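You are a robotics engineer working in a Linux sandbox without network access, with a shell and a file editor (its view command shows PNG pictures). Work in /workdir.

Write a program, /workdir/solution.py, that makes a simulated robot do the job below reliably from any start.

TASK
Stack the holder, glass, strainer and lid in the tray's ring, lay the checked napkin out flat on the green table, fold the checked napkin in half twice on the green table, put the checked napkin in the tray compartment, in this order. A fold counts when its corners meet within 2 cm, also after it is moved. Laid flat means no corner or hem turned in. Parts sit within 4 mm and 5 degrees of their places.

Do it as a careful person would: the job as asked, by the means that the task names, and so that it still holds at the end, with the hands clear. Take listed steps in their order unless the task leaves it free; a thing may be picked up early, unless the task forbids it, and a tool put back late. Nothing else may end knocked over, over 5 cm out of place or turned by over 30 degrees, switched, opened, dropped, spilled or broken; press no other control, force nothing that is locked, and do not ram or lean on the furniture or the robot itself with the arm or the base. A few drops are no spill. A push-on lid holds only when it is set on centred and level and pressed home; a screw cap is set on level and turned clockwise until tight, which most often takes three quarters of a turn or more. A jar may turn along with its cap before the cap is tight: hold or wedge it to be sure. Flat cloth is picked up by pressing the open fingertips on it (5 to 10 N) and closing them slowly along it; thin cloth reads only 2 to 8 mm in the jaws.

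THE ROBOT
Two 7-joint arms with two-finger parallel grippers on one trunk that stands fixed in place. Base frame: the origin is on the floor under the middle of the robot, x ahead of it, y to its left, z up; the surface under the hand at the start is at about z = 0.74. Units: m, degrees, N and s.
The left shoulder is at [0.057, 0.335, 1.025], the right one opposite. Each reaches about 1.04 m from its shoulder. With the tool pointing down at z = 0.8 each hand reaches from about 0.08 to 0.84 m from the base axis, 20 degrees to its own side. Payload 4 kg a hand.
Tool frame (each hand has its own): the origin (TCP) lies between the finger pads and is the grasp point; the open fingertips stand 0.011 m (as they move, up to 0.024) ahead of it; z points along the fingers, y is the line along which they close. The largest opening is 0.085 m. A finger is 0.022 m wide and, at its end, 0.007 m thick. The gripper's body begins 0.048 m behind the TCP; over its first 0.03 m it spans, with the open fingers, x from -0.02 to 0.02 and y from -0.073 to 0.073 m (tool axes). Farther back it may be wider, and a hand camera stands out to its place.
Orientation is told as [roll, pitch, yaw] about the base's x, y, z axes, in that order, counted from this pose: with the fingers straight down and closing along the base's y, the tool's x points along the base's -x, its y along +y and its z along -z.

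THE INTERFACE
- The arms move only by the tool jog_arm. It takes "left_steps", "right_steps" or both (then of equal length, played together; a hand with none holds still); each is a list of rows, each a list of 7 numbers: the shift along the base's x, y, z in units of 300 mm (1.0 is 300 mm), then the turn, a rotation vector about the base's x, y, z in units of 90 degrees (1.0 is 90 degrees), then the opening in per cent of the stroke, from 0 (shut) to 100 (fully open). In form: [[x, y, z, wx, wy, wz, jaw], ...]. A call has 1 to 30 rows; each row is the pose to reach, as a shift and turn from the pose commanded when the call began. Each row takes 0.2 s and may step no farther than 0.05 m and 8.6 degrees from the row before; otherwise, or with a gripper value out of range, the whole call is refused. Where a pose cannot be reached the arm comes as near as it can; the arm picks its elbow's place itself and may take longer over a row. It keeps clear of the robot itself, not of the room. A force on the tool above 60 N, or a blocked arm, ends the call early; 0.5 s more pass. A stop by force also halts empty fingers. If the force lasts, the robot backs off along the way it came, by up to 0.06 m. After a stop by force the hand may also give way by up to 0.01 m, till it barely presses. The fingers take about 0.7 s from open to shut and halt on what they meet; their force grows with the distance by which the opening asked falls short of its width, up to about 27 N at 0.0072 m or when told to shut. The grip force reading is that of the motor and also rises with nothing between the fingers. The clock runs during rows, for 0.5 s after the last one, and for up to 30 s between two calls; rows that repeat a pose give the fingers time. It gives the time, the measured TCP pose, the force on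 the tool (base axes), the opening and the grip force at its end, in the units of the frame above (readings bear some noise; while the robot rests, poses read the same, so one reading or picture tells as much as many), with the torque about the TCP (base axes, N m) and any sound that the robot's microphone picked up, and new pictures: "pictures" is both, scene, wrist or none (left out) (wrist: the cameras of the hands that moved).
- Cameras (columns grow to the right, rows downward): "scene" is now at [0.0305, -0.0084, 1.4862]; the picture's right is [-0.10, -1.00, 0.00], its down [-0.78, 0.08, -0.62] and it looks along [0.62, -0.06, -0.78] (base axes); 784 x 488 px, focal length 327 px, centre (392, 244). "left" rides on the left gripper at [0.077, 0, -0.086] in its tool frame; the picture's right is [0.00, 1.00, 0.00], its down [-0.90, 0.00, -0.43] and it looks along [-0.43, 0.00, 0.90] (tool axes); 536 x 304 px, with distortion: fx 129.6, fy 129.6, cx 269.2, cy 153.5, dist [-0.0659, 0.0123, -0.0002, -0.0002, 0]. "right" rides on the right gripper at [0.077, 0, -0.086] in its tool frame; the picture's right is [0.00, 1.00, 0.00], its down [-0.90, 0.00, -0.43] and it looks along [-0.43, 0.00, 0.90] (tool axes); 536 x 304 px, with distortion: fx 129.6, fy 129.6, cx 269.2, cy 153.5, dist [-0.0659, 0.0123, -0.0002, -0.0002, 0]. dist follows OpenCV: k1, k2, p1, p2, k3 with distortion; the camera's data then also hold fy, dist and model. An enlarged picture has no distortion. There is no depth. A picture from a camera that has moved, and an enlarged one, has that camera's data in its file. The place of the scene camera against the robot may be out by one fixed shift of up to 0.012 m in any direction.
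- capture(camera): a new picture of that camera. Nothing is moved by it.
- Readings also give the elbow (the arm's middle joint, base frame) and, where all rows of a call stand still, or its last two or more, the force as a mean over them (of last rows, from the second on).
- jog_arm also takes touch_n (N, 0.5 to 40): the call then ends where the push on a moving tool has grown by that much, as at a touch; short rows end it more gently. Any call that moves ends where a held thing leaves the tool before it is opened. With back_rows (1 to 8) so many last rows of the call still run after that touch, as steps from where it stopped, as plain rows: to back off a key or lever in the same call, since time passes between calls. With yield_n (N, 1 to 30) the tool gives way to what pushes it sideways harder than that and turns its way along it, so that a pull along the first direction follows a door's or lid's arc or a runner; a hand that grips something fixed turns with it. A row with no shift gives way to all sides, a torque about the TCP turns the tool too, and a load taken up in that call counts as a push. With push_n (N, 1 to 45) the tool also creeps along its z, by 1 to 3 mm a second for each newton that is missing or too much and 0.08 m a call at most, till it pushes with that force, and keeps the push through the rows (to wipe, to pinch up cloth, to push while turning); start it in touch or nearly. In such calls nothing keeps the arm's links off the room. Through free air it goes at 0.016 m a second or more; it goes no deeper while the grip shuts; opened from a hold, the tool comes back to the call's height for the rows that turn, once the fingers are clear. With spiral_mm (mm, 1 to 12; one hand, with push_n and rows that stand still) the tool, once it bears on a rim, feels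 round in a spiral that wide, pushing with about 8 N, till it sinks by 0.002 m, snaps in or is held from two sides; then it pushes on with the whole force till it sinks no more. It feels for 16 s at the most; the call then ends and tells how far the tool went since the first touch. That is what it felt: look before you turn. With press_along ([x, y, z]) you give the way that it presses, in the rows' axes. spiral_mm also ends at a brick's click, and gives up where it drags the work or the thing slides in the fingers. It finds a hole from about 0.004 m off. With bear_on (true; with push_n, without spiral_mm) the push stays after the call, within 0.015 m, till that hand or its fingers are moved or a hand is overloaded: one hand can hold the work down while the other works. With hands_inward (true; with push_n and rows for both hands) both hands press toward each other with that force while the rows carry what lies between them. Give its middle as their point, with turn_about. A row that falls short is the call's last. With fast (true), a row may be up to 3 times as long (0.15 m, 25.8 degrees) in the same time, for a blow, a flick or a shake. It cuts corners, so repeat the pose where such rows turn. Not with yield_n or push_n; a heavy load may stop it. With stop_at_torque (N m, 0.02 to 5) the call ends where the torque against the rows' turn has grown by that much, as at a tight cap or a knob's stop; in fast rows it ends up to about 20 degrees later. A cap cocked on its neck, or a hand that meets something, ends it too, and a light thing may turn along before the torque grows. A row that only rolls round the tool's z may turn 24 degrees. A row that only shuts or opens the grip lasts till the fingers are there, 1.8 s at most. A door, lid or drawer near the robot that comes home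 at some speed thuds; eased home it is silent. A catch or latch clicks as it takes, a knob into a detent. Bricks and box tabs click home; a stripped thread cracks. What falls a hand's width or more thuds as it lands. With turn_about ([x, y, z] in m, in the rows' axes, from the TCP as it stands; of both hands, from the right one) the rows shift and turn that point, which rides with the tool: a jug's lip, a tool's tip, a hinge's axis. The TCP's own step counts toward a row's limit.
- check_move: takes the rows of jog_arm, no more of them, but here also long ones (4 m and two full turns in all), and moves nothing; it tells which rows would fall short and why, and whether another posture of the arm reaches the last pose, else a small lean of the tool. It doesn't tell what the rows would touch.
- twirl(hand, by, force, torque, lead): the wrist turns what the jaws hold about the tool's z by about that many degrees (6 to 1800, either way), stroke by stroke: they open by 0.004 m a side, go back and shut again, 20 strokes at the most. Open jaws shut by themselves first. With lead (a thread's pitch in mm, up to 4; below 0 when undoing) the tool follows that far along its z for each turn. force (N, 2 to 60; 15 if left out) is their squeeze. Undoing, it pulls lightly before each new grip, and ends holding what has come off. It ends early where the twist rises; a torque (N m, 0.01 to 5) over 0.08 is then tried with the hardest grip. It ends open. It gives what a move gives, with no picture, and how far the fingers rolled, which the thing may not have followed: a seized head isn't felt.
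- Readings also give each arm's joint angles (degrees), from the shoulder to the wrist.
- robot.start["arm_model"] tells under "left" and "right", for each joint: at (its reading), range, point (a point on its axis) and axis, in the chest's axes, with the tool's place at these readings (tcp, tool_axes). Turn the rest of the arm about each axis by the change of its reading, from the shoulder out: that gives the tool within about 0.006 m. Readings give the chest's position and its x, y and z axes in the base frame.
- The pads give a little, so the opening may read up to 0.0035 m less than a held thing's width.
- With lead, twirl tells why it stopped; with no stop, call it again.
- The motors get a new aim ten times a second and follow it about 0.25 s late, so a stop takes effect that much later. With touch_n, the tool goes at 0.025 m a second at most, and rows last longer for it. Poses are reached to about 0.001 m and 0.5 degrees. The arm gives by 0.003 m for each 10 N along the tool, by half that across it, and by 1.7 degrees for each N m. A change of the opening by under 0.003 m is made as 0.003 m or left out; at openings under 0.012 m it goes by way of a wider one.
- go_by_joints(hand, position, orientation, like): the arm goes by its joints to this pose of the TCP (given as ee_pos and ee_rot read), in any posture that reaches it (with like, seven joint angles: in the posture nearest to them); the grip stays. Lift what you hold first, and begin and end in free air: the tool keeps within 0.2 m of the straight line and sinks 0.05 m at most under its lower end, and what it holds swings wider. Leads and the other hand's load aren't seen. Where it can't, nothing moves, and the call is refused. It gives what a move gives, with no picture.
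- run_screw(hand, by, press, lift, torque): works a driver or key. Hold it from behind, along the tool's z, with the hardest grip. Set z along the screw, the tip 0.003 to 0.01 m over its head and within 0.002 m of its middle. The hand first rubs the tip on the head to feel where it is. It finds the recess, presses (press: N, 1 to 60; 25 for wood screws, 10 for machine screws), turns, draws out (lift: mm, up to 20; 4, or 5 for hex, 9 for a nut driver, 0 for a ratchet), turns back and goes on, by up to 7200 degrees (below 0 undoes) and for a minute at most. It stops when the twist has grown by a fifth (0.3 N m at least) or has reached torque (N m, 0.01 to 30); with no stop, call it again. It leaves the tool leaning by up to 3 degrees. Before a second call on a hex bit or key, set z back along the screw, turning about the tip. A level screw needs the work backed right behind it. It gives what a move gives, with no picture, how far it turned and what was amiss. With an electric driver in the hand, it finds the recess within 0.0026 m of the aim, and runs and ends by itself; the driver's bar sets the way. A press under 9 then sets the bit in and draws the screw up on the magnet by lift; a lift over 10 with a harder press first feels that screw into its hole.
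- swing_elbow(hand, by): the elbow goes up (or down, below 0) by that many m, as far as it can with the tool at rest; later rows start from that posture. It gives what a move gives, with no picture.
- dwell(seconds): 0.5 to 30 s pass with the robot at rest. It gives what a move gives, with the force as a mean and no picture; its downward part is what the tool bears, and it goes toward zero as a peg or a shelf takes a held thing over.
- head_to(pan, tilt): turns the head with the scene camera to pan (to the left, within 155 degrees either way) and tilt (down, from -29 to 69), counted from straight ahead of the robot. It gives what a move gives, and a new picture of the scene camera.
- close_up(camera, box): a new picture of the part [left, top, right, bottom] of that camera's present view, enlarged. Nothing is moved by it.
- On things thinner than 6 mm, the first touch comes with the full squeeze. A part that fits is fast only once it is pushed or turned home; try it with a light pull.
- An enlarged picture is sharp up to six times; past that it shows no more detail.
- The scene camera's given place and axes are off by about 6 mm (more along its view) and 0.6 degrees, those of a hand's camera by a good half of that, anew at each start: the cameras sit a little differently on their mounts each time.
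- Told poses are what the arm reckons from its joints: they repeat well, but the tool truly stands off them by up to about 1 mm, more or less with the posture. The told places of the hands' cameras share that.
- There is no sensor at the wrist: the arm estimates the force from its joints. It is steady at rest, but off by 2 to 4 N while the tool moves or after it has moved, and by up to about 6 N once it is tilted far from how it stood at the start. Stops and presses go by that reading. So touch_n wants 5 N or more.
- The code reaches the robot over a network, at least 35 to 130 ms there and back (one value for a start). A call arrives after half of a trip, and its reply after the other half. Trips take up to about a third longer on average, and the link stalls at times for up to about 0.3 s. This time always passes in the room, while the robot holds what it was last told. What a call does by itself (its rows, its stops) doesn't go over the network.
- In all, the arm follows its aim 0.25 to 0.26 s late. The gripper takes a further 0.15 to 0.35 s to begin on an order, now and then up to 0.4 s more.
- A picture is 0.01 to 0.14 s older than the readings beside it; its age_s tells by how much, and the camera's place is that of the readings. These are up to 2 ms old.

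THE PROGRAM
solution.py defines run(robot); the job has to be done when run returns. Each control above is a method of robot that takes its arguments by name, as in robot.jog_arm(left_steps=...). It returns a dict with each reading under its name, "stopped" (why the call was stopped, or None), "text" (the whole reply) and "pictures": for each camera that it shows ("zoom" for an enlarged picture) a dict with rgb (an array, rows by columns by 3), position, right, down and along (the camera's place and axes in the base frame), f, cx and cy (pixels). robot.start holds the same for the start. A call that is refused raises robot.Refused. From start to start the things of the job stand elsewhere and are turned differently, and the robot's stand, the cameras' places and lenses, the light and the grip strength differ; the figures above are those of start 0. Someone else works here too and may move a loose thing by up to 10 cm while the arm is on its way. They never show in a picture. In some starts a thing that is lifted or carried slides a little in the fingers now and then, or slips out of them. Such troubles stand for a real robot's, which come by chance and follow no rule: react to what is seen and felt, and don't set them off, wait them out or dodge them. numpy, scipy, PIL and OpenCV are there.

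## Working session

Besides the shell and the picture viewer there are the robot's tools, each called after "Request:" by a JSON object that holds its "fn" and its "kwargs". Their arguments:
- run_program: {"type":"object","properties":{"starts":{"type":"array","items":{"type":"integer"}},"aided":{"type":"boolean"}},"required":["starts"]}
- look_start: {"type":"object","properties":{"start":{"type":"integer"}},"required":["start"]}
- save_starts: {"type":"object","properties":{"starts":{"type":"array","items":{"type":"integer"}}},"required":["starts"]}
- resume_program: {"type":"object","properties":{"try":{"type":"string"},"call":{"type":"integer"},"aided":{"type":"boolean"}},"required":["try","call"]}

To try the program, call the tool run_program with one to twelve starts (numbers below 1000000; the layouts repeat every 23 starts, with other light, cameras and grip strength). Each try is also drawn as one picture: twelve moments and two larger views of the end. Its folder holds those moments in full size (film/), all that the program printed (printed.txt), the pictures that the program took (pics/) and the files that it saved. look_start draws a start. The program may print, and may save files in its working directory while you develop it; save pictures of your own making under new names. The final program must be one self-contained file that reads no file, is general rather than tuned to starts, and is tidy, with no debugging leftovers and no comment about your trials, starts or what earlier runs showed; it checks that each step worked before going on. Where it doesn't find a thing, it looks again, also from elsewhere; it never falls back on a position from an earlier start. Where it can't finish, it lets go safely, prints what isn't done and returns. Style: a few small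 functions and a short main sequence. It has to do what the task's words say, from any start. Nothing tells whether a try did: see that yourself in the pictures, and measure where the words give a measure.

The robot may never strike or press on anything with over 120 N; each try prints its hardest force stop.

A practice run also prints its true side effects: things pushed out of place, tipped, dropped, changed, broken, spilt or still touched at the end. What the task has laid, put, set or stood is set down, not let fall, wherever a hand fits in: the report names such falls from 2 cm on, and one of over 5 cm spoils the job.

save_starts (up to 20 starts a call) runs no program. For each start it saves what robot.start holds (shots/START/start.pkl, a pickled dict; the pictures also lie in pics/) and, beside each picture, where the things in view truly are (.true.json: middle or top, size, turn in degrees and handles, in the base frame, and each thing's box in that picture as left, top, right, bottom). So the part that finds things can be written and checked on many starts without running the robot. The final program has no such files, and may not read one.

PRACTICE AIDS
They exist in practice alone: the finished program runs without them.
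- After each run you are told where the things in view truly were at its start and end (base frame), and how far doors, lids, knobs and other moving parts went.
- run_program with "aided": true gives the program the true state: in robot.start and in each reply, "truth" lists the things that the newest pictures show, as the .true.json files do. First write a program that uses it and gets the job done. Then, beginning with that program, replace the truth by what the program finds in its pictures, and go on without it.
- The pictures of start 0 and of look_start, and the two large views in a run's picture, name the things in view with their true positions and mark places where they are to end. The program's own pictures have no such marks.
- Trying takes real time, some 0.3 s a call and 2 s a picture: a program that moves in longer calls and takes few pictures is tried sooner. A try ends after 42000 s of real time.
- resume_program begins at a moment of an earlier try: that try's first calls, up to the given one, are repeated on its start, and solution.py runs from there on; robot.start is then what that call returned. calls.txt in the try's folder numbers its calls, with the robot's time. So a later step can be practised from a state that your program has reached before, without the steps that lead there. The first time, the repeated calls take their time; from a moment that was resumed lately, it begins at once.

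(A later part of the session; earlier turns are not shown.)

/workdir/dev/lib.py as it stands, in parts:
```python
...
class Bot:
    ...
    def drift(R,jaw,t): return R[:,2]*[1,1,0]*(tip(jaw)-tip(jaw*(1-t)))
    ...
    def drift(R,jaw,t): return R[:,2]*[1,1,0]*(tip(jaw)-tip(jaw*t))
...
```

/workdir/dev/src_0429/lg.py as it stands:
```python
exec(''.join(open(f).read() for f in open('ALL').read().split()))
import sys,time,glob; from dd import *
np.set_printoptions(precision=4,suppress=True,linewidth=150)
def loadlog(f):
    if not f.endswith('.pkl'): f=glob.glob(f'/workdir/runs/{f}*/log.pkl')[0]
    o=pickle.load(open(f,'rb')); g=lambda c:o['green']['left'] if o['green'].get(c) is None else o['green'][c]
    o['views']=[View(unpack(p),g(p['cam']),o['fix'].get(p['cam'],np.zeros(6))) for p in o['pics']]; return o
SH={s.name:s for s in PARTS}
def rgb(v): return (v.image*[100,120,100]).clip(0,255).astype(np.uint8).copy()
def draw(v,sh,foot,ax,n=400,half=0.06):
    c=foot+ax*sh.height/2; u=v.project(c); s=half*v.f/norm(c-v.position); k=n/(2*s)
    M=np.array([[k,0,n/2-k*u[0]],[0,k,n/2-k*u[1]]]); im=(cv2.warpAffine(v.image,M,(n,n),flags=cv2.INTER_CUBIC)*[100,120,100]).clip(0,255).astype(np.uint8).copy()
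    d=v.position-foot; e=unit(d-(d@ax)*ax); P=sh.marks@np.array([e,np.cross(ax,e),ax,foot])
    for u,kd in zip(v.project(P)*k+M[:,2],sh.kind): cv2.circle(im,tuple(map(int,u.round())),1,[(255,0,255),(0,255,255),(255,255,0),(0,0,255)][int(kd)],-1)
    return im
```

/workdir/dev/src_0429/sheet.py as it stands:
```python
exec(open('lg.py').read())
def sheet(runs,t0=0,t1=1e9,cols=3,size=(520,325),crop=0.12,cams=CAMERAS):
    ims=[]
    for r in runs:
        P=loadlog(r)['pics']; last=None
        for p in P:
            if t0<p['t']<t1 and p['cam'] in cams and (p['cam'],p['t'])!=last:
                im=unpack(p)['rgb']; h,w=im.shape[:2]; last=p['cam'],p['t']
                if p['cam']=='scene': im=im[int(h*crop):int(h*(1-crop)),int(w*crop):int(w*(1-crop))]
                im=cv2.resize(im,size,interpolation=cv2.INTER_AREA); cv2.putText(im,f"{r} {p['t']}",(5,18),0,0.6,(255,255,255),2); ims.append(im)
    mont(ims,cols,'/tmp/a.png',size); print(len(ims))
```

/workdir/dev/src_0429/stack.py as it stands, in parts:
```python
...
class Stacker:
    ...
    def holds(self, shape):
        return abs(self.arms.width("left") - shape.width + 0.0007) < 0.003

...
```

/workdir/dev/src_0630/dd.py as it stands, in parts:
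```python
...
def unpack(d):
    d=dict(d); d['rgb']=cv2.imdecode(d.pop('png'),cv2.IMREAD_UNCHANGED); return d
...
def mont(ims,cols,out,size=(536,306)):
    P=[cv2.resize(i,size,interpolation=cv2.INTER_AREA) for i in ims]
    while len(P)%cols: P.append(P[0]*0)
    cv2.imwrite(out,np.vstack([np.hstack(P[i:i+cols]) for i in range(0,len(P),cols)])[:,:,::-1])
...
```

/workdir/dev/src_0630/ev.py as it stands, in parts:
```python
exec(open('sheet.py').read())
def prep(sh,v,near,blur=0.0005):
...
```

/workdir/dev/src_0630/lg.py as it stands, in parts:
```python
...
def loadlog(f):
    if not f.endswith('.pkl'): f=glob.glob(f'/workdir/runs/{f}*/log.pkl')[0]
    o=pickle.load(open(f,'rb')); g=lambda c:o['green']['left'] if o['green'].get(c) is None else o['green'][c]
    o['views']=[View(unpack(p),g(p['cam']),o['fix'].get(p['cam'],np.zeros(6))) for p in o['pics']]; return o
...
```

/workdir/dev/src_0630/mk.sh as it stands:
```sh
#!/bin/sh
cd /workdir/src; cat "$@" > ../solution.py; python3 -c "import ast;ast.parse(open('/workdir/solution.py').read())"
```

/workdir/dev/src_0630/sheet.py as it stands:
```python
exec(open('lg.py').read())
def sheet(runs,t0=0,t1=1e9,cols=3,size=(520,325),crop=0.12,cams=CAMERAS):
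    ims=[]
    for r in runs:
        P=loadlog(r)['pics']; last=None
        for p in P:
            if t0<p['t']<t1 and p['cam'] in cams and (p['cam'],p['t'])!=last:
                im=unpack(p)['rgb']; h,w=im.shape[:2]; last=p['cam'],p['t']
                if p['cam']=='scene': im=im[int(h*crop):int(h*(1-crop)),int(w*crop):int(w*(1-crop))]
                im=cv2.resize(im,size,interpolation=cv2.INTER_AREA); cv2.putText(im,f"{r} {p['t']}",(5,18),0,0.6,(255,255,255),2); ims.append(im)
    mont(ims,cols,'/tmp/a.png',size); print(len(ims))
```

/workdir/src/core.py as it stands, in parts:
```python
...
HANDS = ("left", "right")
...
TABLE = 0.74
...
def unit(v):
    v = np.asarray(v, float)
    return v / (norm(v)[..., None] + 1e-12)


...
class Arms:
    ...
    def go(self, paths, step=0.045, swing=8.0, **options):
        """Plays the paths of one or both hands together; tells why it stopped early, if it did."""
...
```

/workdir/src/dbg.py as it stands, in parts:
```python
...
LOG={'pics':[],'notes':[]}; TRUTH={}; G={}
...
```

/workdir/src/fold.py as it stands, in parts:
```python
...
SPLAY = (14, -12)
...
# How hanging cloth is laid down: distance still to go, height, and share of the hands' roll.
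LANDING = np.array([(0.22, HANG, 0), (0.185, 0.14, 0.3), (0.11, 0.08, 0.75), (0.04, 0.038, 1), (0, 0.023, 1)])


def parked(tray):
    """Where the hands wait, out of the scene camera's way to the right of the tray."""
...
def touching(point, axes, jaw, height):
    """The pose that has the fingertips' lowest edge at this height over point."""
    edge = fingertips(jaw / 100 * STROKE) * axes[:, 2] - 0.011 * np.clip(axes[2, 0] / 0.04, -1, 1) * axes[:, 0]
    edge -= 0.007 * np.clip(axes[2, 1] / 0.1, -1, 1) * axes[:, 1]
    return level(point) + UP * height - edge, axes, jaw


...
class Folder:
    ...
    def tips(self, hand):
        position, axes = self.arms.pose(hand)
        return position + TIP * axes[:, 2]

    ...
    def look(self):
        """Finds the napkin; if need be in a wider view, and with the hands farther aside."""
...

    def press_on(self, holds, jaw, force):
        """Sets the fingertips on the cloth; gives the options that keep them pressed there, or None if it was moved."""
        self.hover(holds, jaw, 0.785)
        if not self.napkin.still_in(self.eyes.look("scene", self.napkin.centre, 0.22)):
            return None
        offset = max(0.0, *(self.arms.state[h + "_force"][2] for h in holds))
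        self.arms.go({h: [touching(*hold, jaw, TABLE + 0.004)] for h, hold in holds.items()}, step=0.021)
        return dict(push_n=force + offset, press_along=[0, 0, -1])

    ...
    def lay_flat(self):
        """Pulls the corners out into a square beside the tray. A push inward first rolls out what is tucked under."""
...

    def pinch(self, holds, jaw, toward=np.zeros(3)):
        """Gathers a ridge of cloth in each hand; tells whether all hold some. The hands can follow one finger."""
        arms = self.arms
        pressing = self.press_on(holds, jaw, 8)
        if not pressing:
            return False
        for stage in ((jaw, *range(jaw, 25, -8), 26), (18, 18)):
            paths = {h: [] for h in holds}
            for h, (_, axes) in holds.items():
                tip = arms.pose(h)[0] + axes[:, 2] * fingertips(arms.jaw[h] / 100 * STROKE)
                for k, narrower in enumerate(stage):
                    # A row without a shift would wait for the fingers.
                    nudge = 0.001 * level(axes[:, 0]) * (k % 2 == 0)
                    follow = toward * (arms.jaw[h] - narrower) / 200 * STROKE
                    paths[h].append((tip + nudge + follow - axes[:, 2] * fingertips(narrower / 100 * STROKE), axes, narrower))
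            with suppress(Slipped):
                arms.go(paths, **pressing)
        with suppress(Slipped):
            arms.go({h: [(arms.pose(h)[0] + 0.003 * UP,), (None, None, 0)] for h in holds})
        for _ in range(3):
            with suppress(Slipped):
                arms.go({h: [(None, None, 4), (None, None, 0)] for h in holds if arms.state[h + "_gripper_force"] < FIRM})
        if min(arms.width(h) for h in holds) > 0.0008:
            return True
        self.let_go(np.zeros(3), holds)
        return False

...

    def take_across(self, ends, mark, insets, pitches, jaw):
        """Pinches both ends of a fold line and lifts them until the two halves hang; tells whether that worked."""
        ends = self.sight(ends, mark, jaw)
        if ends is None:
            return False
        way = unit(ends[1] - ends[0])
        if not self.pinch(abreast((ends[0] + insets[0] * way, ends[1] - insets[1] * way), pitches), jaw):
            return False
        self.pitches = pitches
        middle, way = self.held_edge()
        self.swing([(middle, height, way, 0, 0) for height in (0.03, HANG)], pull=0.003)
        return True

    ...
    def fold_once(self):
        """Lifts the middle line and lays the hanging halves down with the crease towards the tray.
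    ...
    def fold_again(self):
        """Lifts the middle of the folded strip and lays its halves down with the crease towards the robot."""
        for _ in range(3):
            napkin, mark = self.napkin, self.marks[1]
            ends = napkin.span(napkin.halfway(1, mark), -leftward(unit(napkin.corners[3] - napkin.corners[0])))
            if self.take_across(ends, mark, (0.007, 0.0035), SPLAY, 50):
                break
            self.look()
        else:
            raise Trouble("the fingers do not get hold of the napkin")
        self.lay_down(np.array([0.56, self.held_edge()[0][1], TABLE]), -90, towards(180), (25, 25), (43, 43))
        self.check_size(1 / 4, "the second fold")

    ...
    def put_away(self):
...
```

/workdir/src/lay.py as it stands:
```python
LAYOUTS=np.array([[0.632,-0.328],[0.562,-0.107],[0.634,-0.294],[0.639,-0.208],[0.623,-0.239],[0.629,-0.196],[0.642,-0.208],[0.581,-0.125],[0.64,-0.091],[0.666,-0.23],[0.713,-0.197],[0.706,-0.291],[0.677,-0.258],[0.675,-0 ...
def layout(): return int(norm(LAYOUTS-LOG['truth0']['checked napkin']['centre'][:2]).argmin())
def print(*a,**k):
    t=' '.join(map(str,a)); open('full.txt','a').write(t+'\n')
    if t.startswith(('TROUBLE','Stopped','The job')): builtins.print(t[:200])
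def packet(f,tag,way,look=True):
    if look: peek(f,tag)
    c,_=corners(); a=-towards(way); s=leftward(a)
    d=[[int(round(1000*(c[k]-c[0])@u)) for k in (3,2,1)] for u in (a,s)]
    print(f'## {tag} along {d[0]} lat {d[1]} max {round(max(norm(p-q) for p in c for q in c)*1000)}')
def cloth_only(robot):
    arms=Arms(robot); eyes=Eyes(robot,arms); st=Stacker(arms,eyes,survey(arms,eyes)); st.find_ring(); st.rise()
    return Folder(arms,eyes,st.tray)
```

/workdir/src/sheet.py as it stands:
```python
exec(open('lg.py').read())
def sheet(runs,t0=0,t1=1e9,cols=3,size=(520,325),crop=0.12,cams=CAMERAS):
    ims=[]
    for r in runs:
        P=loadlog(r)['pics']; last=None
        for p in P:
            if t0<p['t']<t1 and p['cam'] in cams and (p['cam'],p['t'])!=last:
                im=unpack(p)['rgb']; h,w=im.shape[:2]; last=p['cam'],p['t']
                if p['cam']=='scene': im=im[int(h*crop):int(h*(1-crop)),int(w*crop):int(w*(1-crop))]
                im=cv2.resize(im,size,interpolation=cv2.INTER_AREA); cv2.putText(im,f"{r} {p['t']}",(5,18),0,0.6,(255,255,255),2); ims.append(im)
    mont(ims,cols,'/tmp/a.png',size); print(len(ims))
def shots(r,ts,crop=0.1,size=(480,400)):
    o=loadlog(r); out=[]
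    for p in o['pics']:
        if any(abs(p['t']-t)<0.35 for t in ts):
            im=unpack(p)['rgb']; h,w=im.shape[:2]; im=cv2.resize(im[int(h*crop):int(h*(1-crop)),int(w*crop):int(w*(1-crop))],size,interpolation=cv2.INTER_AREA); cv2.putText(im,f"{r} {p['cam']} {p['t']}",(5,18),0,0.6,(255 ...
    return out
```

```bash
cd /workdir/runs; for d in 081_*; do echo "$d $(grep -A1 'sight -\?0.19 ' $d/full.txt | tr '\n' ' ' | cut -c1-150)"; done; for s in 168 169 170 173; do echo "#### $s"; sed -n '/fold_once done/,$p' 081_start$s/full.txt | grep -v "seen\|look true" | cut -c1-200 | head -14; done; cd ../src; python3 - <<'EOF'
exec(open('sheet.py').read())
import re
ims=[]
for s in [169,170,173,163,172]:
    r=f'081_start{s}'; t=float(re.search(r'([\d.]+) == fold_once',open(f'/workdir/runs/{r}/full.txt').read()).group(1))
    P=[p for p in loadlog(r)['pics'] if p['t']>=t-0.1]
    sel=[[p for p in P if p['cam']=='scene'][0],[p for p in P if p['cam']=='left'][0],[p for p in P if p['cam']=='right'][0],[p for p in P if p['cam']=='scene'][3]]
    for p in sel:
        im=unpack(p)['rgb']; h,w=im.shape[:2]
        if p['cam']=='scene': im=im[int(h*.15):int(h*.85),int(w*.15):int(w*.85)]
        im=cv2.resize(im,(440,330),interpolation=cv2.INTER_AREA); cv2.putText(im,f"{s} {p['cam']} {p['t']}",(5,18),0,0.6,(255,255,255),2); ims.append(im)
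mont(ims,4,'/tmp/a.png',(440,330))
EOF
```

```text
081_start161 95.6 sight -0.19 shift [[4.3, 2.9], [0.9, 0.3]] ends [[0.5421, -0.2351], [0.536, -0.397]]       stagger [-12.  -12.8] 
081_start163 94.0 sight -0.19 shift [[0.2, 2.7], [-0.9, -0.0]] ends [[0.5921, -0.1861], [0.5914, -0.3472]]       stagger [-11.2 -10.9] 
081_start164 96.8 sight -0.19 shift [[4.2, 1.3], [0.2, -0.1]] ends [[0.5406, -0.1662], [0.5366, -0.3266]]       stagger [13.5 13.5] 
081_start165 96.6 sight -0.19 shift [[0.9, 1.0], [0.2, -0.0]] ends [[0.5913, -0.187], [0.5894, -0.3475]]       stagger [14.4 13.9] 
081_start166 104.0 sight -0.19 shift [[2.0, 3.1], [0.8, 1.3]] ends [[0.54, -0.1752], [0.5369, -0.3362]]       stagger [-14.5 -14.1] 
081_start167 90.8 sight -0.19 shift [[3.4, 3.2], [1.0, -0.8]] ends [[0.591, -0.1697], [0.5895, -0.3315]]       stagger [-13.5  13.8] 
081_start168 94.7 sight -0.19 shift [[7.1, 2.3], [-0.8, -0.2]] ends [[0.5417, -0.173], [0.5381, -0.336]]       stagger [-11.4 -13. ] -- 119.8 sight -0.19 shift [[-
081_start169 92.2 sight -0.19 shift [[4.8, 2.0], [-0.6, -0.4]] ends [[0.5415, -0.1702], [0.5349, -0.3316]]       stagger [-12.2 -12.4] 
081_start170 85.0 sight -0.19 shift [[4.7, 1.1], [1.3, -1.3]] ends [[0.5415, -0.1658], [0.5384, -0.3273]]       stagger [-12.1 -10.5] 
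081_start171 97.5 sight -0.19 shift [[0.7, 2.7], [0.8, 0.7]] ends [[0.5907, -0.1745], [0.5905, -0.3359]]       stagger [-14.   14.2] 
081_start172 91.2 sight -0.19 shift [[-0.5, 1.8], [-1.5, -0.3]] ends [[0.5912, -0.1886], [0.5921, -0.3494]]       stagger [11.8 11.3] 
081_start173 92.6 sight -0.19 shift [[4.7, 3.0], [0.6, 0.6]] ends [[0.5903, -0.1675], [0.5854, -0.3297]]       stagger [ -7.6 -10.2] 
#### 168
88.1 == fold_once done; real 651
>> fold_once: c3-c0 [0, -5, 0] c2-c1 [7, 3, -4] c1-c0 [314, -14, 5] c2-c0 [321, -11, 1] max 321
91.3   elbow right [ 0.27 -0.3   1.39] [ 0.26 -0.34  1.39]
94.7 sight -0.19 shift [[7.1, 2.3], [-0.8, -0.2]] ends [[0.5417, -0.173], [0.5381, -0.336]]
      stagger [-11.4 -13. ]
110.7 pinch False [(0.026, 0.0, -0.2), (0.026, 0.1, -1.7)] drift [-1.0, -0.2]
110.7 pinched true [[0.39, -0.314, 0.741], [0.685, -0.341, 0.744], [0.688, -0.341, 0.742], [0.394, -0.317, 0.741]] sides [296.   4. 295.   5.] diag [299. 292.] top 0.758 open 0.49
      along [-147.0, 148.0, 151.0, -143.0]
119.8 sight -0.19 shift [[-7.5, 1.2], [-11.4, 4.1]] ends [[0.5493, -0.1739], [0.5346, -0.3318]]
      stagger [10.3 12.6]
134.9 pinch True [(0.0024, 24.8, -1.0), (0.0036, 24.5, 7.7)] drift [0.2, 2.3]
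134.9 pinched true [[0.413, -0.333, 0.741], [0.672, -0.339, 0.746], [0.673, -0.34, 0.741], [0.41, -0.328, 0.741]] sides [259.   5. 263.   6.] diag [260. 262.] top 0.769 open 0.43
      along [-121.0, 137.0, 138.0, -125.0]
137.6 hang true [[0.539, -0.342, 0.784], [0.545, -0.327, 0.773], [0.545, -0.316, 0.765], [0.542, -0.331, 0.774]] sides [20. 14. 18. 15.] diag [33.  5.] top 0.931 open 0.07
#### 169
86.9 == fold_once done; real 613
>> fold_once: c3-c0 [3, -6, 1] c2-c1 [11, 3, 0] c1-c0 [311, -15, 1] c2-c0 [322, -12, 1] max 322
89.5   elbow right [ 0.26 -0.29  1.39] [ 0.26 -0.32  1.39]
92.2 sight -0.19 shift [[4.8, 2.0], [-0.6, -0.4]] ends [[0.5415, -0.1702], [0.5349, -0.3316]]
      stagger [-12.2 -12.4]
105.7 pinch True [(0.0016, 41.4, 4.1), (0.0016, 42.4, 2.7)] drift [-0.4, -0.0]
105.7 pinched true [[0.393, -0.322, 0.741], [0.67, -0.325, 0.743], [0.677, -0.324, 0.742], [0.394, -0.321, 0.741]] sides [277.   7. 283.   1.] diag [284. 276.] top 0.765 open 0.46
      along [-142.0, 135.0, 142.0, -141.0]
107.7 hang true [[0.52, -0.305, 0.769], [0.567, -0.321, 0.78], [0.561, -0.326, 0.779], [0.516, -0.316, 0.771]] sides [51.  8. 47. 12.] diag [47. 52.] top 0.93 open 0.11
>> hang: c3-c0 [-4, -11, 2] c2-c1 [-6, -5, -1] c1-c0 [47, -16, 11] c2-c0 [41, -21, 10] max 52
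      grips [(0.0016, 42.3), (0.0016, 41.9)]
117.9 == fold_again done; real 1035
>> fold_again: c3-c0 [-3, -26, 0] c2-c1 [-9, -20, -2] c1-c0 [3, -11, 3] c2-c0 [-6, -31, 1] max 32
## fold2 along [-3, -6, 3] lat [-26, -31, -11] max 32
#### 170
81.9 == fold_once done; real 619
>> fold_once: c3-c0 [7, -7, 1] c2-c1 [13, 4, 0] c1-c0 [313, -3, 1] c2-c0 [326, 1, 1] max 326
85.0 sight -0.19 shift [[4.7, 1.1], [1.3, -1.3]] ends [[0.5415, -0.1658], [0.5384, -0.3273]]
      stagger [-12.1 -10.5]
92.3 pinch True [(0.0021, 36.1, 6.4), (0.0016, 36.4, 3.5)] drift [-0.1, -0.3]
92.3 pinched true [[0.397, -0.322, 0.741], [0.681, -0.311, 0.742], [0.688, -0.308, 0.741], [0.406, -0.326, 0.742]] sides [284.   8. 283.  10.] diag [291. 275.] top 0.765 open 0.46
      along [-141.0, 142.0, 149.0, -132.0]
94.9 hang true [[0.537, -0.318, 0.772], [0.558, -0.314, 0.777], [0.558, -0.226, 0.741], [0.485, -0.209, 0.741]] sides [ 22.  95.  75. 125.] diag [ 99. 133.] top 0.93 open 0.13
>> hang: c3-c0 [-52, 109, -31] c2-c1 [0, 88, -36] c1-c0 [21, 4, 5] c2-c0 [21, 92, -31] max 133
      grips [(0.0021, 35.9), (0.0016, 35.7)]
TROUBLE the second fold has not come out even
real 883.9845924377441
#### 173
87.2 == fold_once done; real 616
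>> fold_once: c3-c0 [-2, -17, 1] c2-c1 [5, 0, -2] c1-c0 [312, -24, 2] c2-c0 [317, -24, 0] max 319
89.8   elbow right [ 0.3  -0.3   1.37] [ 0.3  -0.34  1.37]
92.6 sight -0.19 shift [[4.7, 3.0], [0.6, 0.6]] ends [[0.5903, -0.1675], [0.5854, -0.3297]]
      stagger [ -7.6 -10.2]
105.5 pinch True [(0.0016, 37.5, 6.4), (0.0019, 38.0, 1.8)] drift [-0.9, 1.1]
105.5 pinched true [[0.452, -0.303, 0.742], [0.708, -0.324, 0.743], [0.731, -0.328, 0.741], [0.446, -0.321, 0.742]] sides [257.  23. 285.  19.] diag [280. 262.] top 0.791 open 0.46
      along [-133.0, 123.0, 146.0, -139.0]
107.5 hang true [[0.567, -0.298, 0.788], [0.595, -0.288, 0.777], [0.595, -0.321, 0.766], [0.576, -0.313, 0.766]] sides [32. 35. 21. 28.] diag [42. 33.] top 0.935 open 0.12
>> hang: c3-c0 [9, -15, -22] c2-c1 [0, -33, -11] c1-c0 [28, 10, -11] c2-c0 [28, -23, -22] max 42
      grips [(0.0016, 37.7), (0.0019, 38.1)]
119.0 == fold_again done; real 978
>> fold_again: c3-c0 [20, -23, 0] c2-c1 [-5, -69, 0] c1-c0 [29, 13, 1] c2-c0 [24, -56, 1] max 69
## fold2 along [20, 24, 29] lat [-23, -56, 13] max 69
```

View /tmp/a.png

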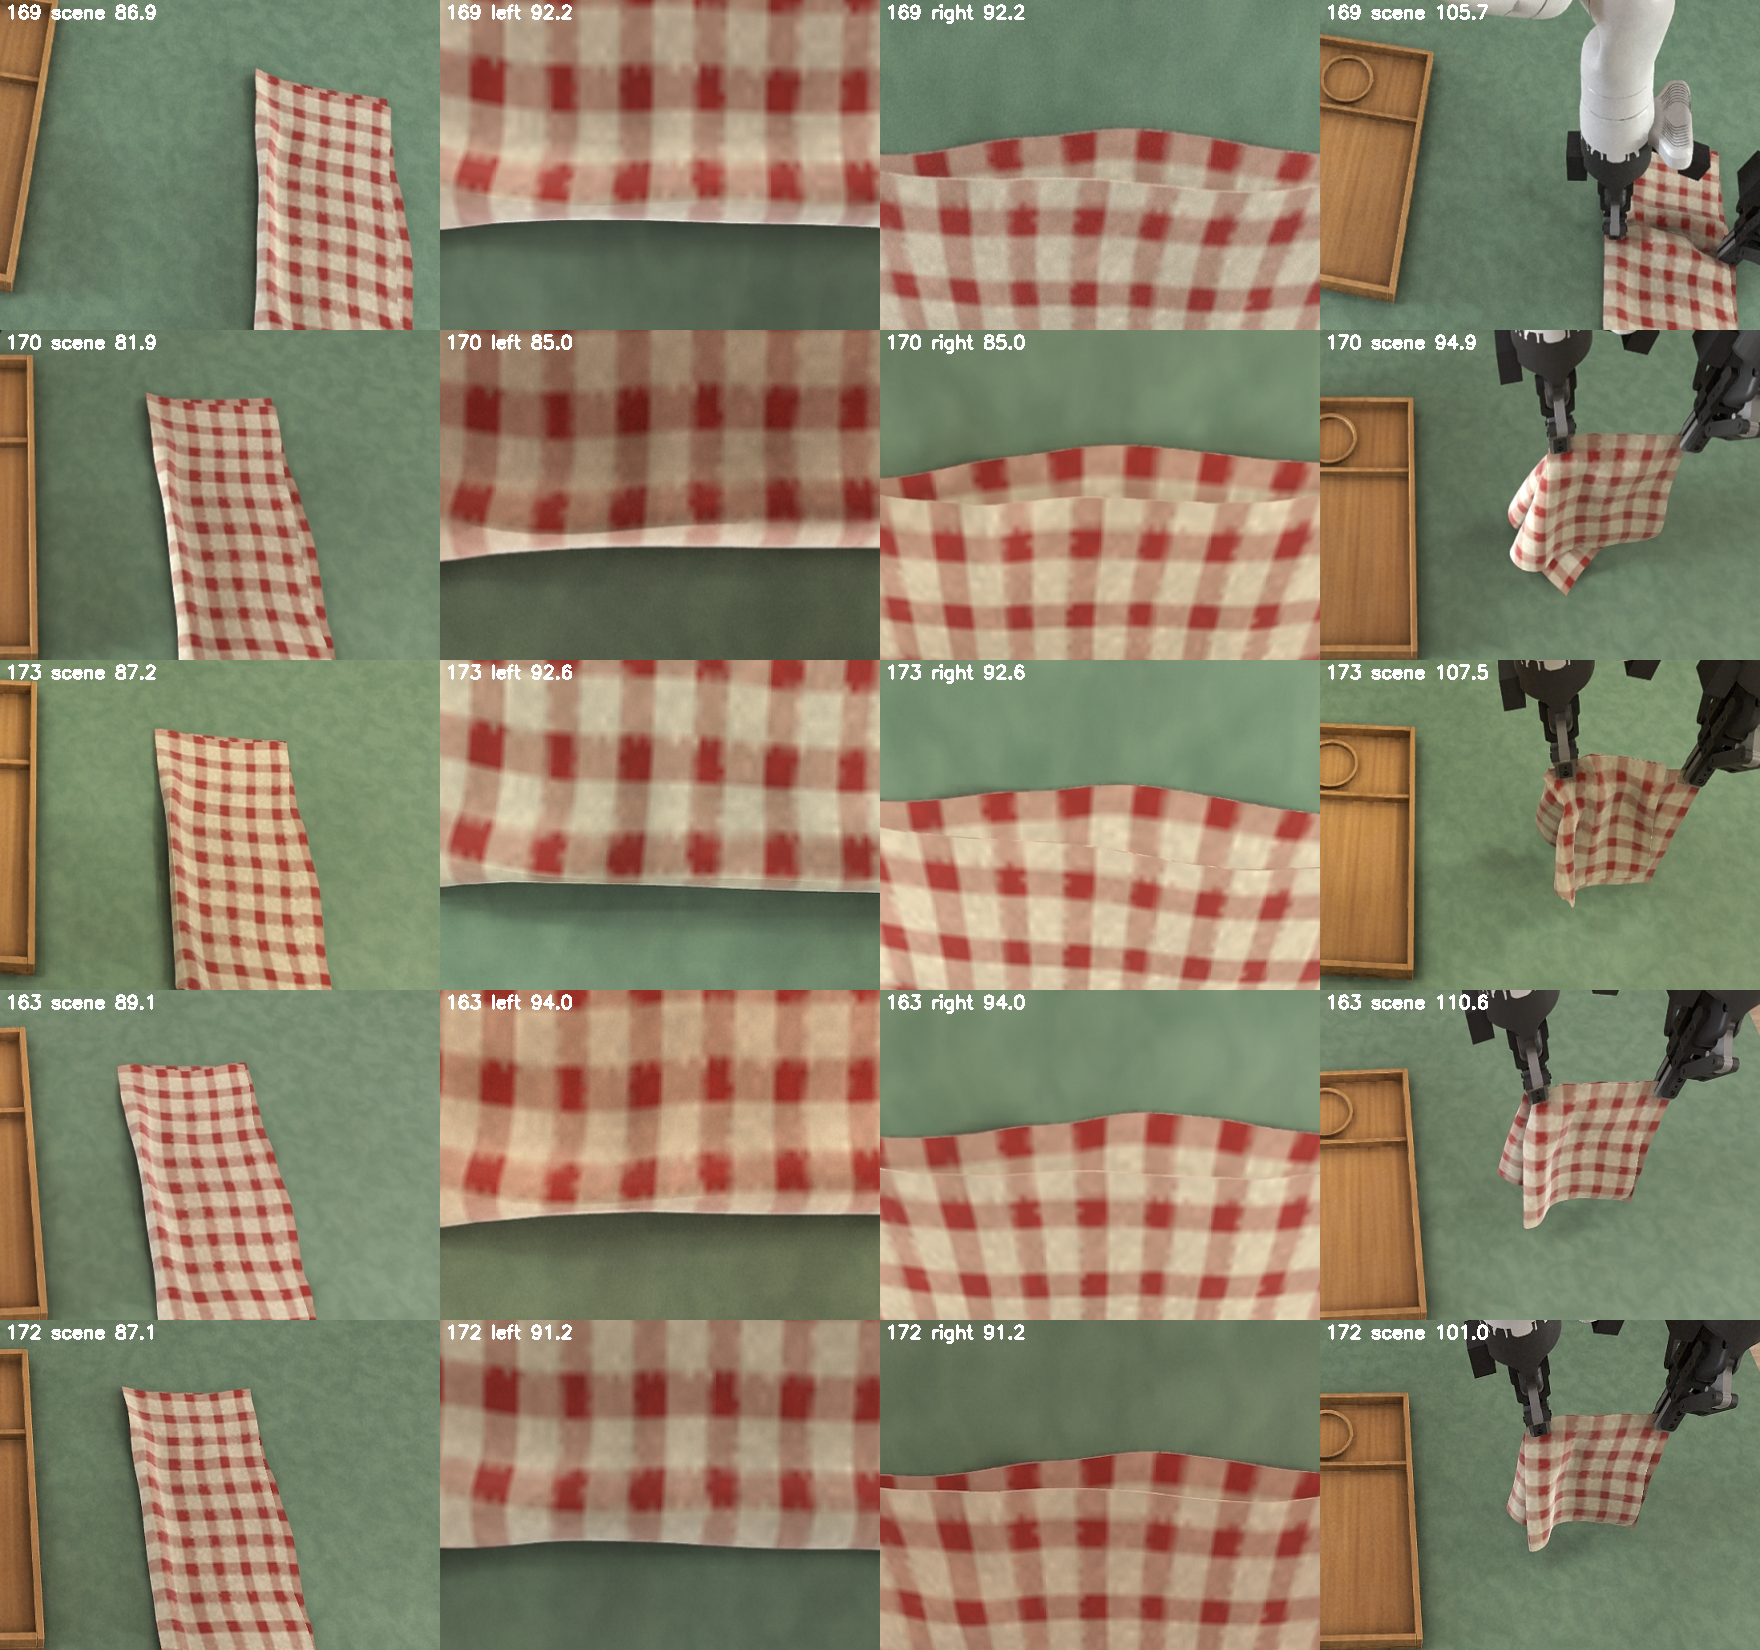

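```bash
cd /workdir/src; python3 - <<'EOF'
s=open('fold.py').read()
s=s.replace('''(0, 0.023, 1)])
''','''(0, 0.023, 1)])
# How fingertips come down on a crease so that its loop falls over inward: distance still to go, and height.
SMOOTHING = ((0.014, 0.018), (0.014, 0.016), (0.006, 0.011), (0.0015, 0.006), (0, 0.003))
''')
s=s.replace('''    def press_on(self, holds, jaw, force):
        """Sets the fingertips on the cloth; gives the options that keep them pressed there, or None if it was moved."""
''','''    def press_on(self, holds, jaw, force, creased=False):
        """Sets the fingertips on the cloth; gives the options that keep them pressed there, or None if it was moved.

        On creased cloth the right hand pins the hem before the left one flattens the crease.
        """
''')
s=s.replace('''        self.arms.go({h: [touching(*hold, jaw, TABLE + 0.004)] for h, hold in holds.items()}, step=0.021)
''','''        paths = {h: [touching(*hold, jaw, TABLE + 0.004)] for h, hold in holds.items()}
        if creased:
            (point, axes), inward = holds["left"], unit(holds["right"][0] - holds["left"][0])
            paths["left"] = [touching(point - back * inward, axes, jaw, TABLE + height) for back, height in SMOOTHING]
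            paths["right"] = [touching(*holds["right"], jaw, TABLE - 0.0005)] * len(SMOOTHING)
        self.arms.go(paths, step=0.021)
''')
s=s.replace("def pinch(self, holds, jaw, toward=np.zeros(3)):","def pinch(self, holds, jaw, toward=np.zeros(3), creased=False):")
s=s.replace("pressing = self.press_on(holds, jaw, 8)","pressing = self.press_on(holds, jaw, 8, creased)")
s=s.replace("def take_across(self, ends, mark, insets, pitches, jaw):","def take_across(self, ends, mark, insets, pitches, jaw, creased=False):")
s=s.replace("ends[1] - insets[1] * way), pitches), jaw):","ends[1] - insets[1] * way), pitches), jaw, creased=creased):")
s=s.replace("(0.007, 0.0035), SPLAY, 50)","(0.004, 0.0055), SPLAY, 50, creased=True)")
open('fold.py','w').write(s)
EOF
cat > xe.py <<'EOF'
def dev(robot):
    print('## layout',layout()); f=cloth_only(robot); f.lay_flat(); f.fold_once()
    po,pi=f.press_on,f.pinch
    def cams(tag):
        for h in HANDS: f.eyes.look(h,f.tips(h),0.05); LOG['pics'][-1]['tag']=tag
    def p2(holds,jaw,force,creased=False):
        r=po(holds,jaw,force,creased)
        if r and creased: cams('pressed')
        return r
    def p3(holds,*a,**k):
        r=pi(holds,*a,**k)
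        if len(holds)==2: cams('pinched')
        else: packet(f,'scooped',180,False)
        return r
    f.press_on,f.pinch=p2,p3
    try: f.fold_again()
    finally: packet(f,'fold2',180,False)
    try: f.put_away()
    finally: packet(f,'final',85,False)
EOF
cat > rs.sh <<'EOF'
#!/bin/sh
cd /workdir/runs; for d in $1*; do echo "$d $(grep -E '^## layout' $d/full.txt | cut -c4-) f1 $(grep '>> fold_once' $d/full.txt | cut -c15- | sed 's/c1-c0.*//') w $(grep -E ' pinch ' $d/full.txt | sed 's/^[0-9.]* pinch //; s/drift.*//; s/(0\.00\([0-9]*\), \([0-9]*\)[^)]*)/\1@\2/g; s/True //' | tr -d '\n')"; echo "      $(grep -E '^## (fold2|final)|TROUBLE|^Stopped' $d/full.txt | cut -c1-90 | sed 's/^## //' | tr '\n' '|')"; done
EOF
chmod +x rs.sh; ./mk.sh $(cat ALL) dbg.py lay.py xe.py
```

```text
(no output)
```

Request:
{"fn": "run_program", "kwargs": {"starts": [168,169,170,173,163,139,36,164], "aided": true}}

```text
start 168: the program ran to its end; ended at 160 s after 107 calls; force stops 0; side effects: none; picture: runs/082_start168/film.png
truly, at the start (base frame, m): glass holder middle [0.737, 0.384, 0.781], turned 103.0 degrees; tea glass middle [0.612, 0.44, 0.795], turned 26.0 degrees; tea strainer middle [0.5, 0.398, 0.783], turned -90.0 degrees; strainer lid middle [0.416, 0.385, 0.766], turned 75.0 degrees; checked napkin middle [0.581, -0.125, 0.751], its own corners [[0.513, 0.02, 0.741], [0.383, -0.137, 0.741], [0.66, -0.237, 0.741], [0.778, -0.106, 0.741]], 57% lying open; green table top [0.715, 0.11, 0.74], turned -90.0 degrees; tray compartment top [0.528, 0.195, 0.746], turned -90.0 degrees; narrow board middle [0.58, 0.4, 0.746], turned -90.0 degrees; tea tray middle [0.58, 0.195, 0.75], turned -90.0 degrees
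truly, at the end (base frame, m): glass holder middle [0.737, 0.384, 0.781], turned 103.0 degrees; tea glass middle [0.612, 0.44, 0.795], turned 26.0 degrees; tea strainer middle [0.5, 0.398, 0.783], turned -90.0 degrees; strainer lid middle [0.416, 0.385, 0.766], turned 75.0 degrees; checked napkin middle [0.519, 0.19, 0.75], its own corners [[0.451, 0.113, 0.747], [0.443, 0.123, 0.751], [0.445, 0.108, 0.748], [0.457, 0.101, 0.747]], 28% lying open; green table top [0.715, 0.11, 0.74], turned -90.0 degrees; tray compartment top [0.528, 0.195, 0.746], turned -90.0 degrees; narrow board middle [0.58, 0.4, 0.746], turned -90.0 degrees; tea tray middle [0.58, 0.195, 0.75], turned -90.0 degrees

start 169: the program ran to its end; ended at 161 s after 105 calls; force stops 0; side effects: none; picture: runs/082_start169/film.png
truly, at the start (base frame, m): glass holder middle [0.71, 0.41, 0.781], turned -175.0 degrees; tea glass middle [0.607, 0.386, 0.795], turned -93.0 degrees; tea strainer middle [0.524, 0.389, 0.783], turned -93.0 degrees; strainer lid middle [0.405, 0.379, 0.764], turned -83.0 degrees; checked napkin middle [0.64, -0.091, 0.752], its own corners [[0.557, 0.015, 0.741], [0.445, -0.126, 0.741], [0.732, -0.193, 0.741], [0.834, -0.049, 0.741]], 56% lying open; green table top [0.715, 0.11, 0.74], turned -90.0 degrees; tray compartment top [0.528, 0.195, 0.746], turned -90.0 degrees; narrow board middle [0.579, 0.387, 0.746], turned -93.0 degrees; tea tray middle [0.58, 0.195, 0.75], turned -90.0 degrees
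truly, at the end (base frame, m): glass holder middle [0.71, 0.41, 0.781], turned -175.0 degrees; tea glass middle [0.607, 0.386, 0.795], turned -93.0 degrees; tea strainer middle [0.524, 0.389, 0.783], turned -93.0 degrees; strainer lid middle [0.405, 0.379, 0.764], turned -83.0 degrees; checked napkin middle [0.524, 0.193, 0.75], its own corners [[0.448, 0.123, 0.747], [0.444, 0.126, 0.747], [0.468, 0.103, 0.749], [0.458, 0.102, 0.747]], 27% lying open; green table top [0.715, 0.11, 0.74], turned -90.0 degrees; tray compartment top [0.528, 0.195, 0.746], turned -90.0 degrees; narrow board middle [0.579, 0.387, 0.746], turned -93.0 degrees; tea tray middle [0.58, 0.195, 0.75], turned -90.0 degrees

start 170: the program ran to its end; ended at 138 s after 101 calls; force stops 0; side effects: none; picture: runs/082_start170/film.png
truly, at the start (base frame, m): glass holder middle [0.715, 0.295, 0.781], turned 126.0 degrees; tea glass middle [0.617, 0.291, 0.795], turned -89.0 degrees; tea strainer middle [0.509, 0.339, 0.783], turned -1.0 degrees; strainer lid middle [0.416, 0.312, 0.764], turned -89.0 degrees; checked napkin middle [0.666, -0.23, 0.751], its own corners [[0.591, -0.117, 0.74], [0.469, -0.248, 0.741], [0.751, -0.339, 0.741], [0.862, -0.201, 0.741]], 56% lying open; green table top [0.715, 0.01, 0.74], turned -90.0 degrees; tray compartment top [0.528, 0.095, 0.746], turned -90.0 degrees; narrow board middle [0.589, 0.291, 0.746], turned -89.0 degrees; tea tray middle [0.58, 0.095, 0.75], turned -90.0 degrees
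truly, at the end (base frame, m): glass holder middle [0.715, 0.295, 0.781], turned 126.0 degrees; tea glass middle [0.617, 0.291, 0.795], turned -89.0 degrees; tea strainer middle [0.509, 0.339, 0.783], turned -1.0 degrees; strainer lid middle [0.416, 0.312, 0.764], turned -89.0 degrees; checked napkin middle [0.524, 0.097, 0.75], its own corners [[0.449, 0.021, 0.747], [0.456, 0.027, 0.751], [0.463, 0.013, 0.75], [0.45, 0.01, 0.747]], 28% lying open; green table top [0.715, 0.01, 0.74], turned -90.0 degrees; tray compartment top [0.528, 0.095, 0.746], turned -90.0 degrees; narrow board middle [0.589, 0.291, 0.746], turned -89.0 degrees; tea tray middle [0.58, 0.095, 0.75], turned -90.0 degrees

start 173: the program ran to its end; ended at 179 s after 108 calls; force stops 0; side effects: none; picture: runs/082_start173/film.png
truly, at the start (base frame, m): glass holder middle [0.774, 0.299, 0.781], turned 52.0 degrees; tea glass middle [0.666, 0.276, 0.795], turned 157.0 degrees; tea strainer middle [0.568, 0.302, 0.783], turned -88.0 degrees; strainer lid middle [0.478, 0.36, 0.763], turned 128.0 degrees; checked napkin middle [0.677, -0.258, 0.752], its own corners [[0.564, -0.18, 0.74], [0.504, -0.352, 0.741], [0.796, -0.327, 0.741], [0.849, -0.158, 0.741]], 57% lying open; green table top [0.765, 0.01, 0.74], turned -90.0 degrees; tray compartment top [0.578, 0.095, 0.746], turned -90.0 degrees; narrow board middle [0.623, 0.304, 0.746], turned -88.0 degrees; tea tray middle [0.63, 0.095, 0.75], turned -90.0 degrees
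truly, at the end (base frame, m): glass holder middle [0.774, 0.299, 0.781], turned 52.0 degrees; tea glass middle [0.666, 0.276, 0.795], turned 157.0 degrees; tea strainer middle [0.568, 0.302, 0.783], turned -88.0 degrees; strainer lid middle [0.478, 0.36, 0.763], turned 128.0 degrees; checked napkin middle [0.575, 0.095, 0.749], its own corners [[0.498, 0.02, 0.747], [0.503, 0.017, 0.751], [0.506, 0.019, 0.749], [0.499, 0.016, 0.747]], 27% lying open; green table top [0.765, 0.01, 0.74], turned -90.0 degrees; tray compartment top [0.578, 0.095, 0.746], turned -90.0 degrees; narrow board middle [0.623, 0.304, 0.746], turned -88.0 degrees; tea tray middle [0.63, 0.095, 0.75], turned -90.0 degrees

start 163: the program ran to its end; ended at 157 s after 103 calls; force stops 0; side effects: none; picture: runs/082_start163/film.png
truly, at the start (base frame, m): glass holder middle [0.749, 0.306, 0.781], turned 66.0 degrees; tea glass middle [0.658, 0.25, 0.795], turned -90.0 degrees; tea strainer middle [0.575, 0.25, 0.783], turned -90.0 degrees; strainer lid middle [0.496, 0.31, 0.763], turned -103.0 degrees; checked napkin middle [0.634, -0.294, 0.752], its own corners [[0.567, -0.177, 0.741], [0.437, -0.3, 0.741], [0.71, -0.409, 0.741], [0.832, -0.28, 0.741]], 56% lying open; green table top [0.765, -0.04, 0.74], turned -90.0 degrees; tray compartment top [0.578, 0.045, 0.746], turned -90.0 degrees; tea tray middle [0.63, 0.045, 0.75], turned -90.0 degrees
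truly, at the end (base frame, m): glass holder middle [0.749, 0.306, 0.781], turned 66.0 degrees; tea glass middle [0.658, 0.25, 0.795], turned -90.0 degrees; tea strainer middle [0.575, 0.25, 0.783], turned -90.0 degrees; strainer lid middle [0.496, 0.31, 0.763], turned -103.0 degrees; checked napkin middle [0.574, 0.044, 0.751], its own corners [[0.503, -0.029, 0.747], [0.504, -0.027, 0.75], [0.518, -0.045, 0.75], [0.504, -0.045, 0.747]], 27% lying open; green table top [0.765, -0.04, 0.74], turned -90.0 degrees; tray compartment top [0.578, 0.045, 0.746], turned -90.0 degrees; narrow board middle [0.63, 0.25, 0.746], turned -90.0 degrees; tea tray middle [0.63, 0.045, 0.75], turned -90.0 degrees

start 139: the program ran to its end; ended at 185 s after 110 calls; force stops 0; side effects: none; picture: runs/082_start139/film.png
truly, at the start (base frame, m): glass holder middle [0.712, 0.372, 0.774], turned 6.0 degrees; tea glass middle [0.578, 0.415, 0.795], turned -13.0 degrees; tea strainer middle [0.47, 0.384, 0.783], turned -90.0 degrees; strainer lid middle [0.389, 0.403, 0.766], turned 74.0 degrees; checked napkin middle [0.562, -0.107, 0.751], its own corners [[0.485, 0.031, 0.741], [0.366, -0.135, 0.741], [0.649, -0.214, 0.741], [0.757, -0.072, 0.741]], 57% lying open; green table top [0.665, 0.11, 0.74], turned -90.0 degrees; tray compartment top [0.478, 0.195, 0.746], turned -90.0 degrees; narrow board middle [0.525, 0.384, 0.746], turned -90.0 degrees; tea tray middle [0.53, 0.195, 0.75], turned -90.0 degrees
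truly, at the end (base frame, m): glass holder middle [0.712, 0.372, 0.774], turned 6.0 degrees; tea glass middle [0.578, 0.415, 0.795], turned -13.0 degrees; tea strainer middle [0.47, 0.385, 0.783], turned -90.0 degrees; strainer lid middle [0.389, 0.403, 0.766], turned 74.0 degrees; checked napkin middle [0.475, 0.191, 0.749], its own corners [[0.4, 0.117, 0.747], [0.401, 0.12, 0.749], [0.418, 0.102, 0.752], [0.407, 0.102, 0.747]], 28% lying open; green table top [0.665, 0.11, 0.74], turned -90.0 degrees; tray compartment top [0.478, 0.195, 0.746], turned -90.0 degrees; narrow board middle [0.525, 0.384, 0.746], turned -90.0 degrees; tea tray middle [0.53, 0.195, 0.75], turned -90.0 degrees

start 36: the program ran to its end; ended at 159 s after 104 calls; force stops 0; side effects: none; picture: runs/082_start36/film.png
truly, at the start (base frame, m): glass holder middle [0.77, 0.455, 0.781], turned 69.0 degrees; tea glass middle [0.665, 0.453, 0.795], turned -23.0 degrees; tea strainer middle [0.564, 0.425, 0.783], turned 158.0 degrees; strainer lid middle [0.464, 0.401, 0.766], turned 140.0 degrees; checked napkin middle [0.675, -0.157, 0.751], its own corners [[0.626, -0.03, 0.74], [0.479, -0.138, 0.741], [0.734, -0.281, 0.741], [0.873, -0.17, 0.741]], 57% lying open; green table top [0.765, 0.11, 0.74], turned -90.0 degrees; tray compartment top [0.578, 0.195, 0.746], turned -90.0 degrees; narrow board middle [0.628, 0.409, 0.746], turned -86.0 degrees; tea tray middle [0.63, 0.195, 0.75], turned -90.0 degrees
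truly, at the end (base frame, m): glass holder middle [0.77, 0.455, 0.781], turned 69.0 degrees; tea glass middle [0.665, 0.453, 0.795], turned -23.0 degrees; tea strainer middle [0.564, 0.425, 0.783], turned 158.0 degrees; strainer lid middle [0.464, 0.401, 0.766], turned 140.0 degrees; checked napkin middle [0.574, 0.197, 0.753], its own corners [[0.501, 0.126, 0.747], [0.512, 0.127, 0.75], [0.516, 0.112, 0.751], [0.495, 0.114, 0.749]], 28% lying open; green table top [0.765, 0.11, 0.74], turned -90.0 degrees; tray compartment top [0.578, 0.195, 0.746], turned -90.0 degrees; narrow board middle [0.628, 0.409, 0.746], turned -86.0 degrees; tea tray middle [0.63, 0.195, 0.75], turned -90.0 degrees

start 164: the program ran to its end; ended at 174 s after 106 calls; force stops 0; side effects: none; picture: runs/082_start164/film.png
truly, at the start (base frame, m): glass holder middle [0.725, 0.345, 0.781], turned -28.0 degrees; tea glass middle [0.616, 0.324, 0.795], turned -86.0 degrees; tea strainer middle [0.533, 0.319, 0.783], turned -86.0 degrees; strainer lid middle [0.447, 0.345, 0.766], turned 120.0 degrees; checked napkin middle [0.639, -0.208, 0.752], its own corners [[0.576, -0.089, 0.74], [0.441, -0.213, 0.741], [0.714, -0.323, 0.741], [0.837, -0.195, 0.741]], 56% lying open; green table top [0.715, 0.01, 0.74], turned -90.0 degrees; tray compartment top [0.528, 0.095, 0.746], turned -90.0 degrees; narrow board middle [0.588, 0.322, 0.746], turned -86.0 degrees; tea tray middle [0.58, 0.095, 0.75], turned -90.0 degrees
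truly, at the end (base frame, m): glass holder middle [0.725, 0.345, 0.781], turned -28.0 degrees; tea glass middle [0.616, 0.324, 0.795], turned -86.0 degrees; tea strainer middle [0.533, 0.319, 0.783], turned -86.0 degrees; strainer lid middle [0.447, 0.345, 0.766], turned 120.0 degrees; checked napkin middle [0.528, 0.102, 0.749], its own corners [[0.451, 0.026, 0.747], [0.458, 0.022, 0.751], [0.464, 0.022, 0.749], [0.455, 0.021, 0.747]], 27% lying open; green table top [0.715, 0.01, 0.74], turned -90.0 degrees; tray compartment top [0.528, 0.095, 0.746], turned -90.0 degrees; narrow board middle [0.588, 0.322, 0.746], turned -86.0 degrees; tea tray middle [0.58, 0.095, 0.75], turned -90.0 degrees
```

```bash
cd /workdir/src; ./rs.sh 082; python3 - <<'EOF'
exec(open('sheet.py').read())
ims=[]
for s in [168,169,163,139,173]:
    r=f'082_start{s}'
    P=loadlog(r)['pics']; i=[k for k,p in enumerate(P) if p.get('tag')=='pressed'][0]
    sel=[[p for p in P[:i] if p['cam']=='right'][-1]]+[p for p in P if p.get('tag')][:4]
    for p in sel:
        im=unpack(p)['rgb']
        im=cv2.resize(im,(380,300),interpolation=cv2.INTER_AREA); cv2.putText(im,f"{s} {p['cam']} {p.get('tag')}",(5,18),0,0.6,(255,255,255),2); ims.append(im)
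mont(ims,5,'/tmp/a.png',(380,300))
EOF
```

```text
082_start139 layout 1 f1 c3-c0 [1, -6, 0] c2-c1 [4, 3, 0]  w [19@23, 19@24] [24@23, 36@2] [17@23] 
      fold2 along [17, 19, 5] lat [5, 16, 1] max 25|final along [14, 13, -3] lat [8, 19, 1] max 25|
082_start163 layout 2 f1 c3-c0 [-2, -7, -1] c2-c1 [3, 2, 0]  w [2@37, 2@37] [17@38, 2@37] [17@37] 
      fold2 along [16, 18, 11] lat [-3, 11, 1] max 21|final along [16, 15, -2] lat [2, 16, 1] max 23|
082_start164 layout 3 f1 c3-c0 [0, -3, 0] c2-c1 [0, 1, -1]  w [2@28, 2@29] [4@6, 36@28] [29@28] 
      fold2 along [10, 13, 9] lat [3, 9, 0] max 16|final along [5, 3, 3] lat [4, 13, 7] max 14|
082_start168 layout 7 f1 c3-c0 [5, -4, -1] c2-c1 [4, 1, 0]  w [2@24, 2@24] [2@24, 24@24] [2@24] 
      fold2 along [13, 3, 3] lat [6, -10, -5] max 19|final along [11, 6, -9] lat [7, -6, -9] max 26|
082_start169 layout 8 f1 c3-c0 [1, -12, 1] c2-c1 [5, 2, -1]  w [16@41, 2@41] [24@42, 16@41] [16@41] 
      fold2 along [27, 29, 18] lat [6, 15, -1] max 33|final along [20, 18, -3] lat [12, 22, -4] max 33|
082_start170 layout 9 f1 c3-c0 [3, -7, 0] c2-c1 [8, 1, -1]  w [21@35, 21@36] [16@36, 21@35] [16@36] 
      fold2 along [10, 4, 0] lat [1, 8, 3] max 11|final along [11, 7, -7] lat [2, 15, 6] max 18|
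082_start173 layout 12 f1 c3-c0 [-5, -4, -1] c2-c1 [3, 1, -1]  w [19@37, 4@6] [32@5, 53@6] [29@37] 
      fold2 along [9, 9, 6] lat [1, 5, 0] max 10|final along [4, 0, 3] lat [1, 8, 5] max 8|
082_start36 layout 13 f1 c3-c0 [-1, -6, -1] c2-c1 [5, 0, -2]  w [16@43, 2@43] [16@40, 23@15] [16@43] 
      fold2 along [14, 15, 11] lat [-4, 15, 9] max 21|final along [12, 13, -2] lat [-5, 16, 11] max 21|
```

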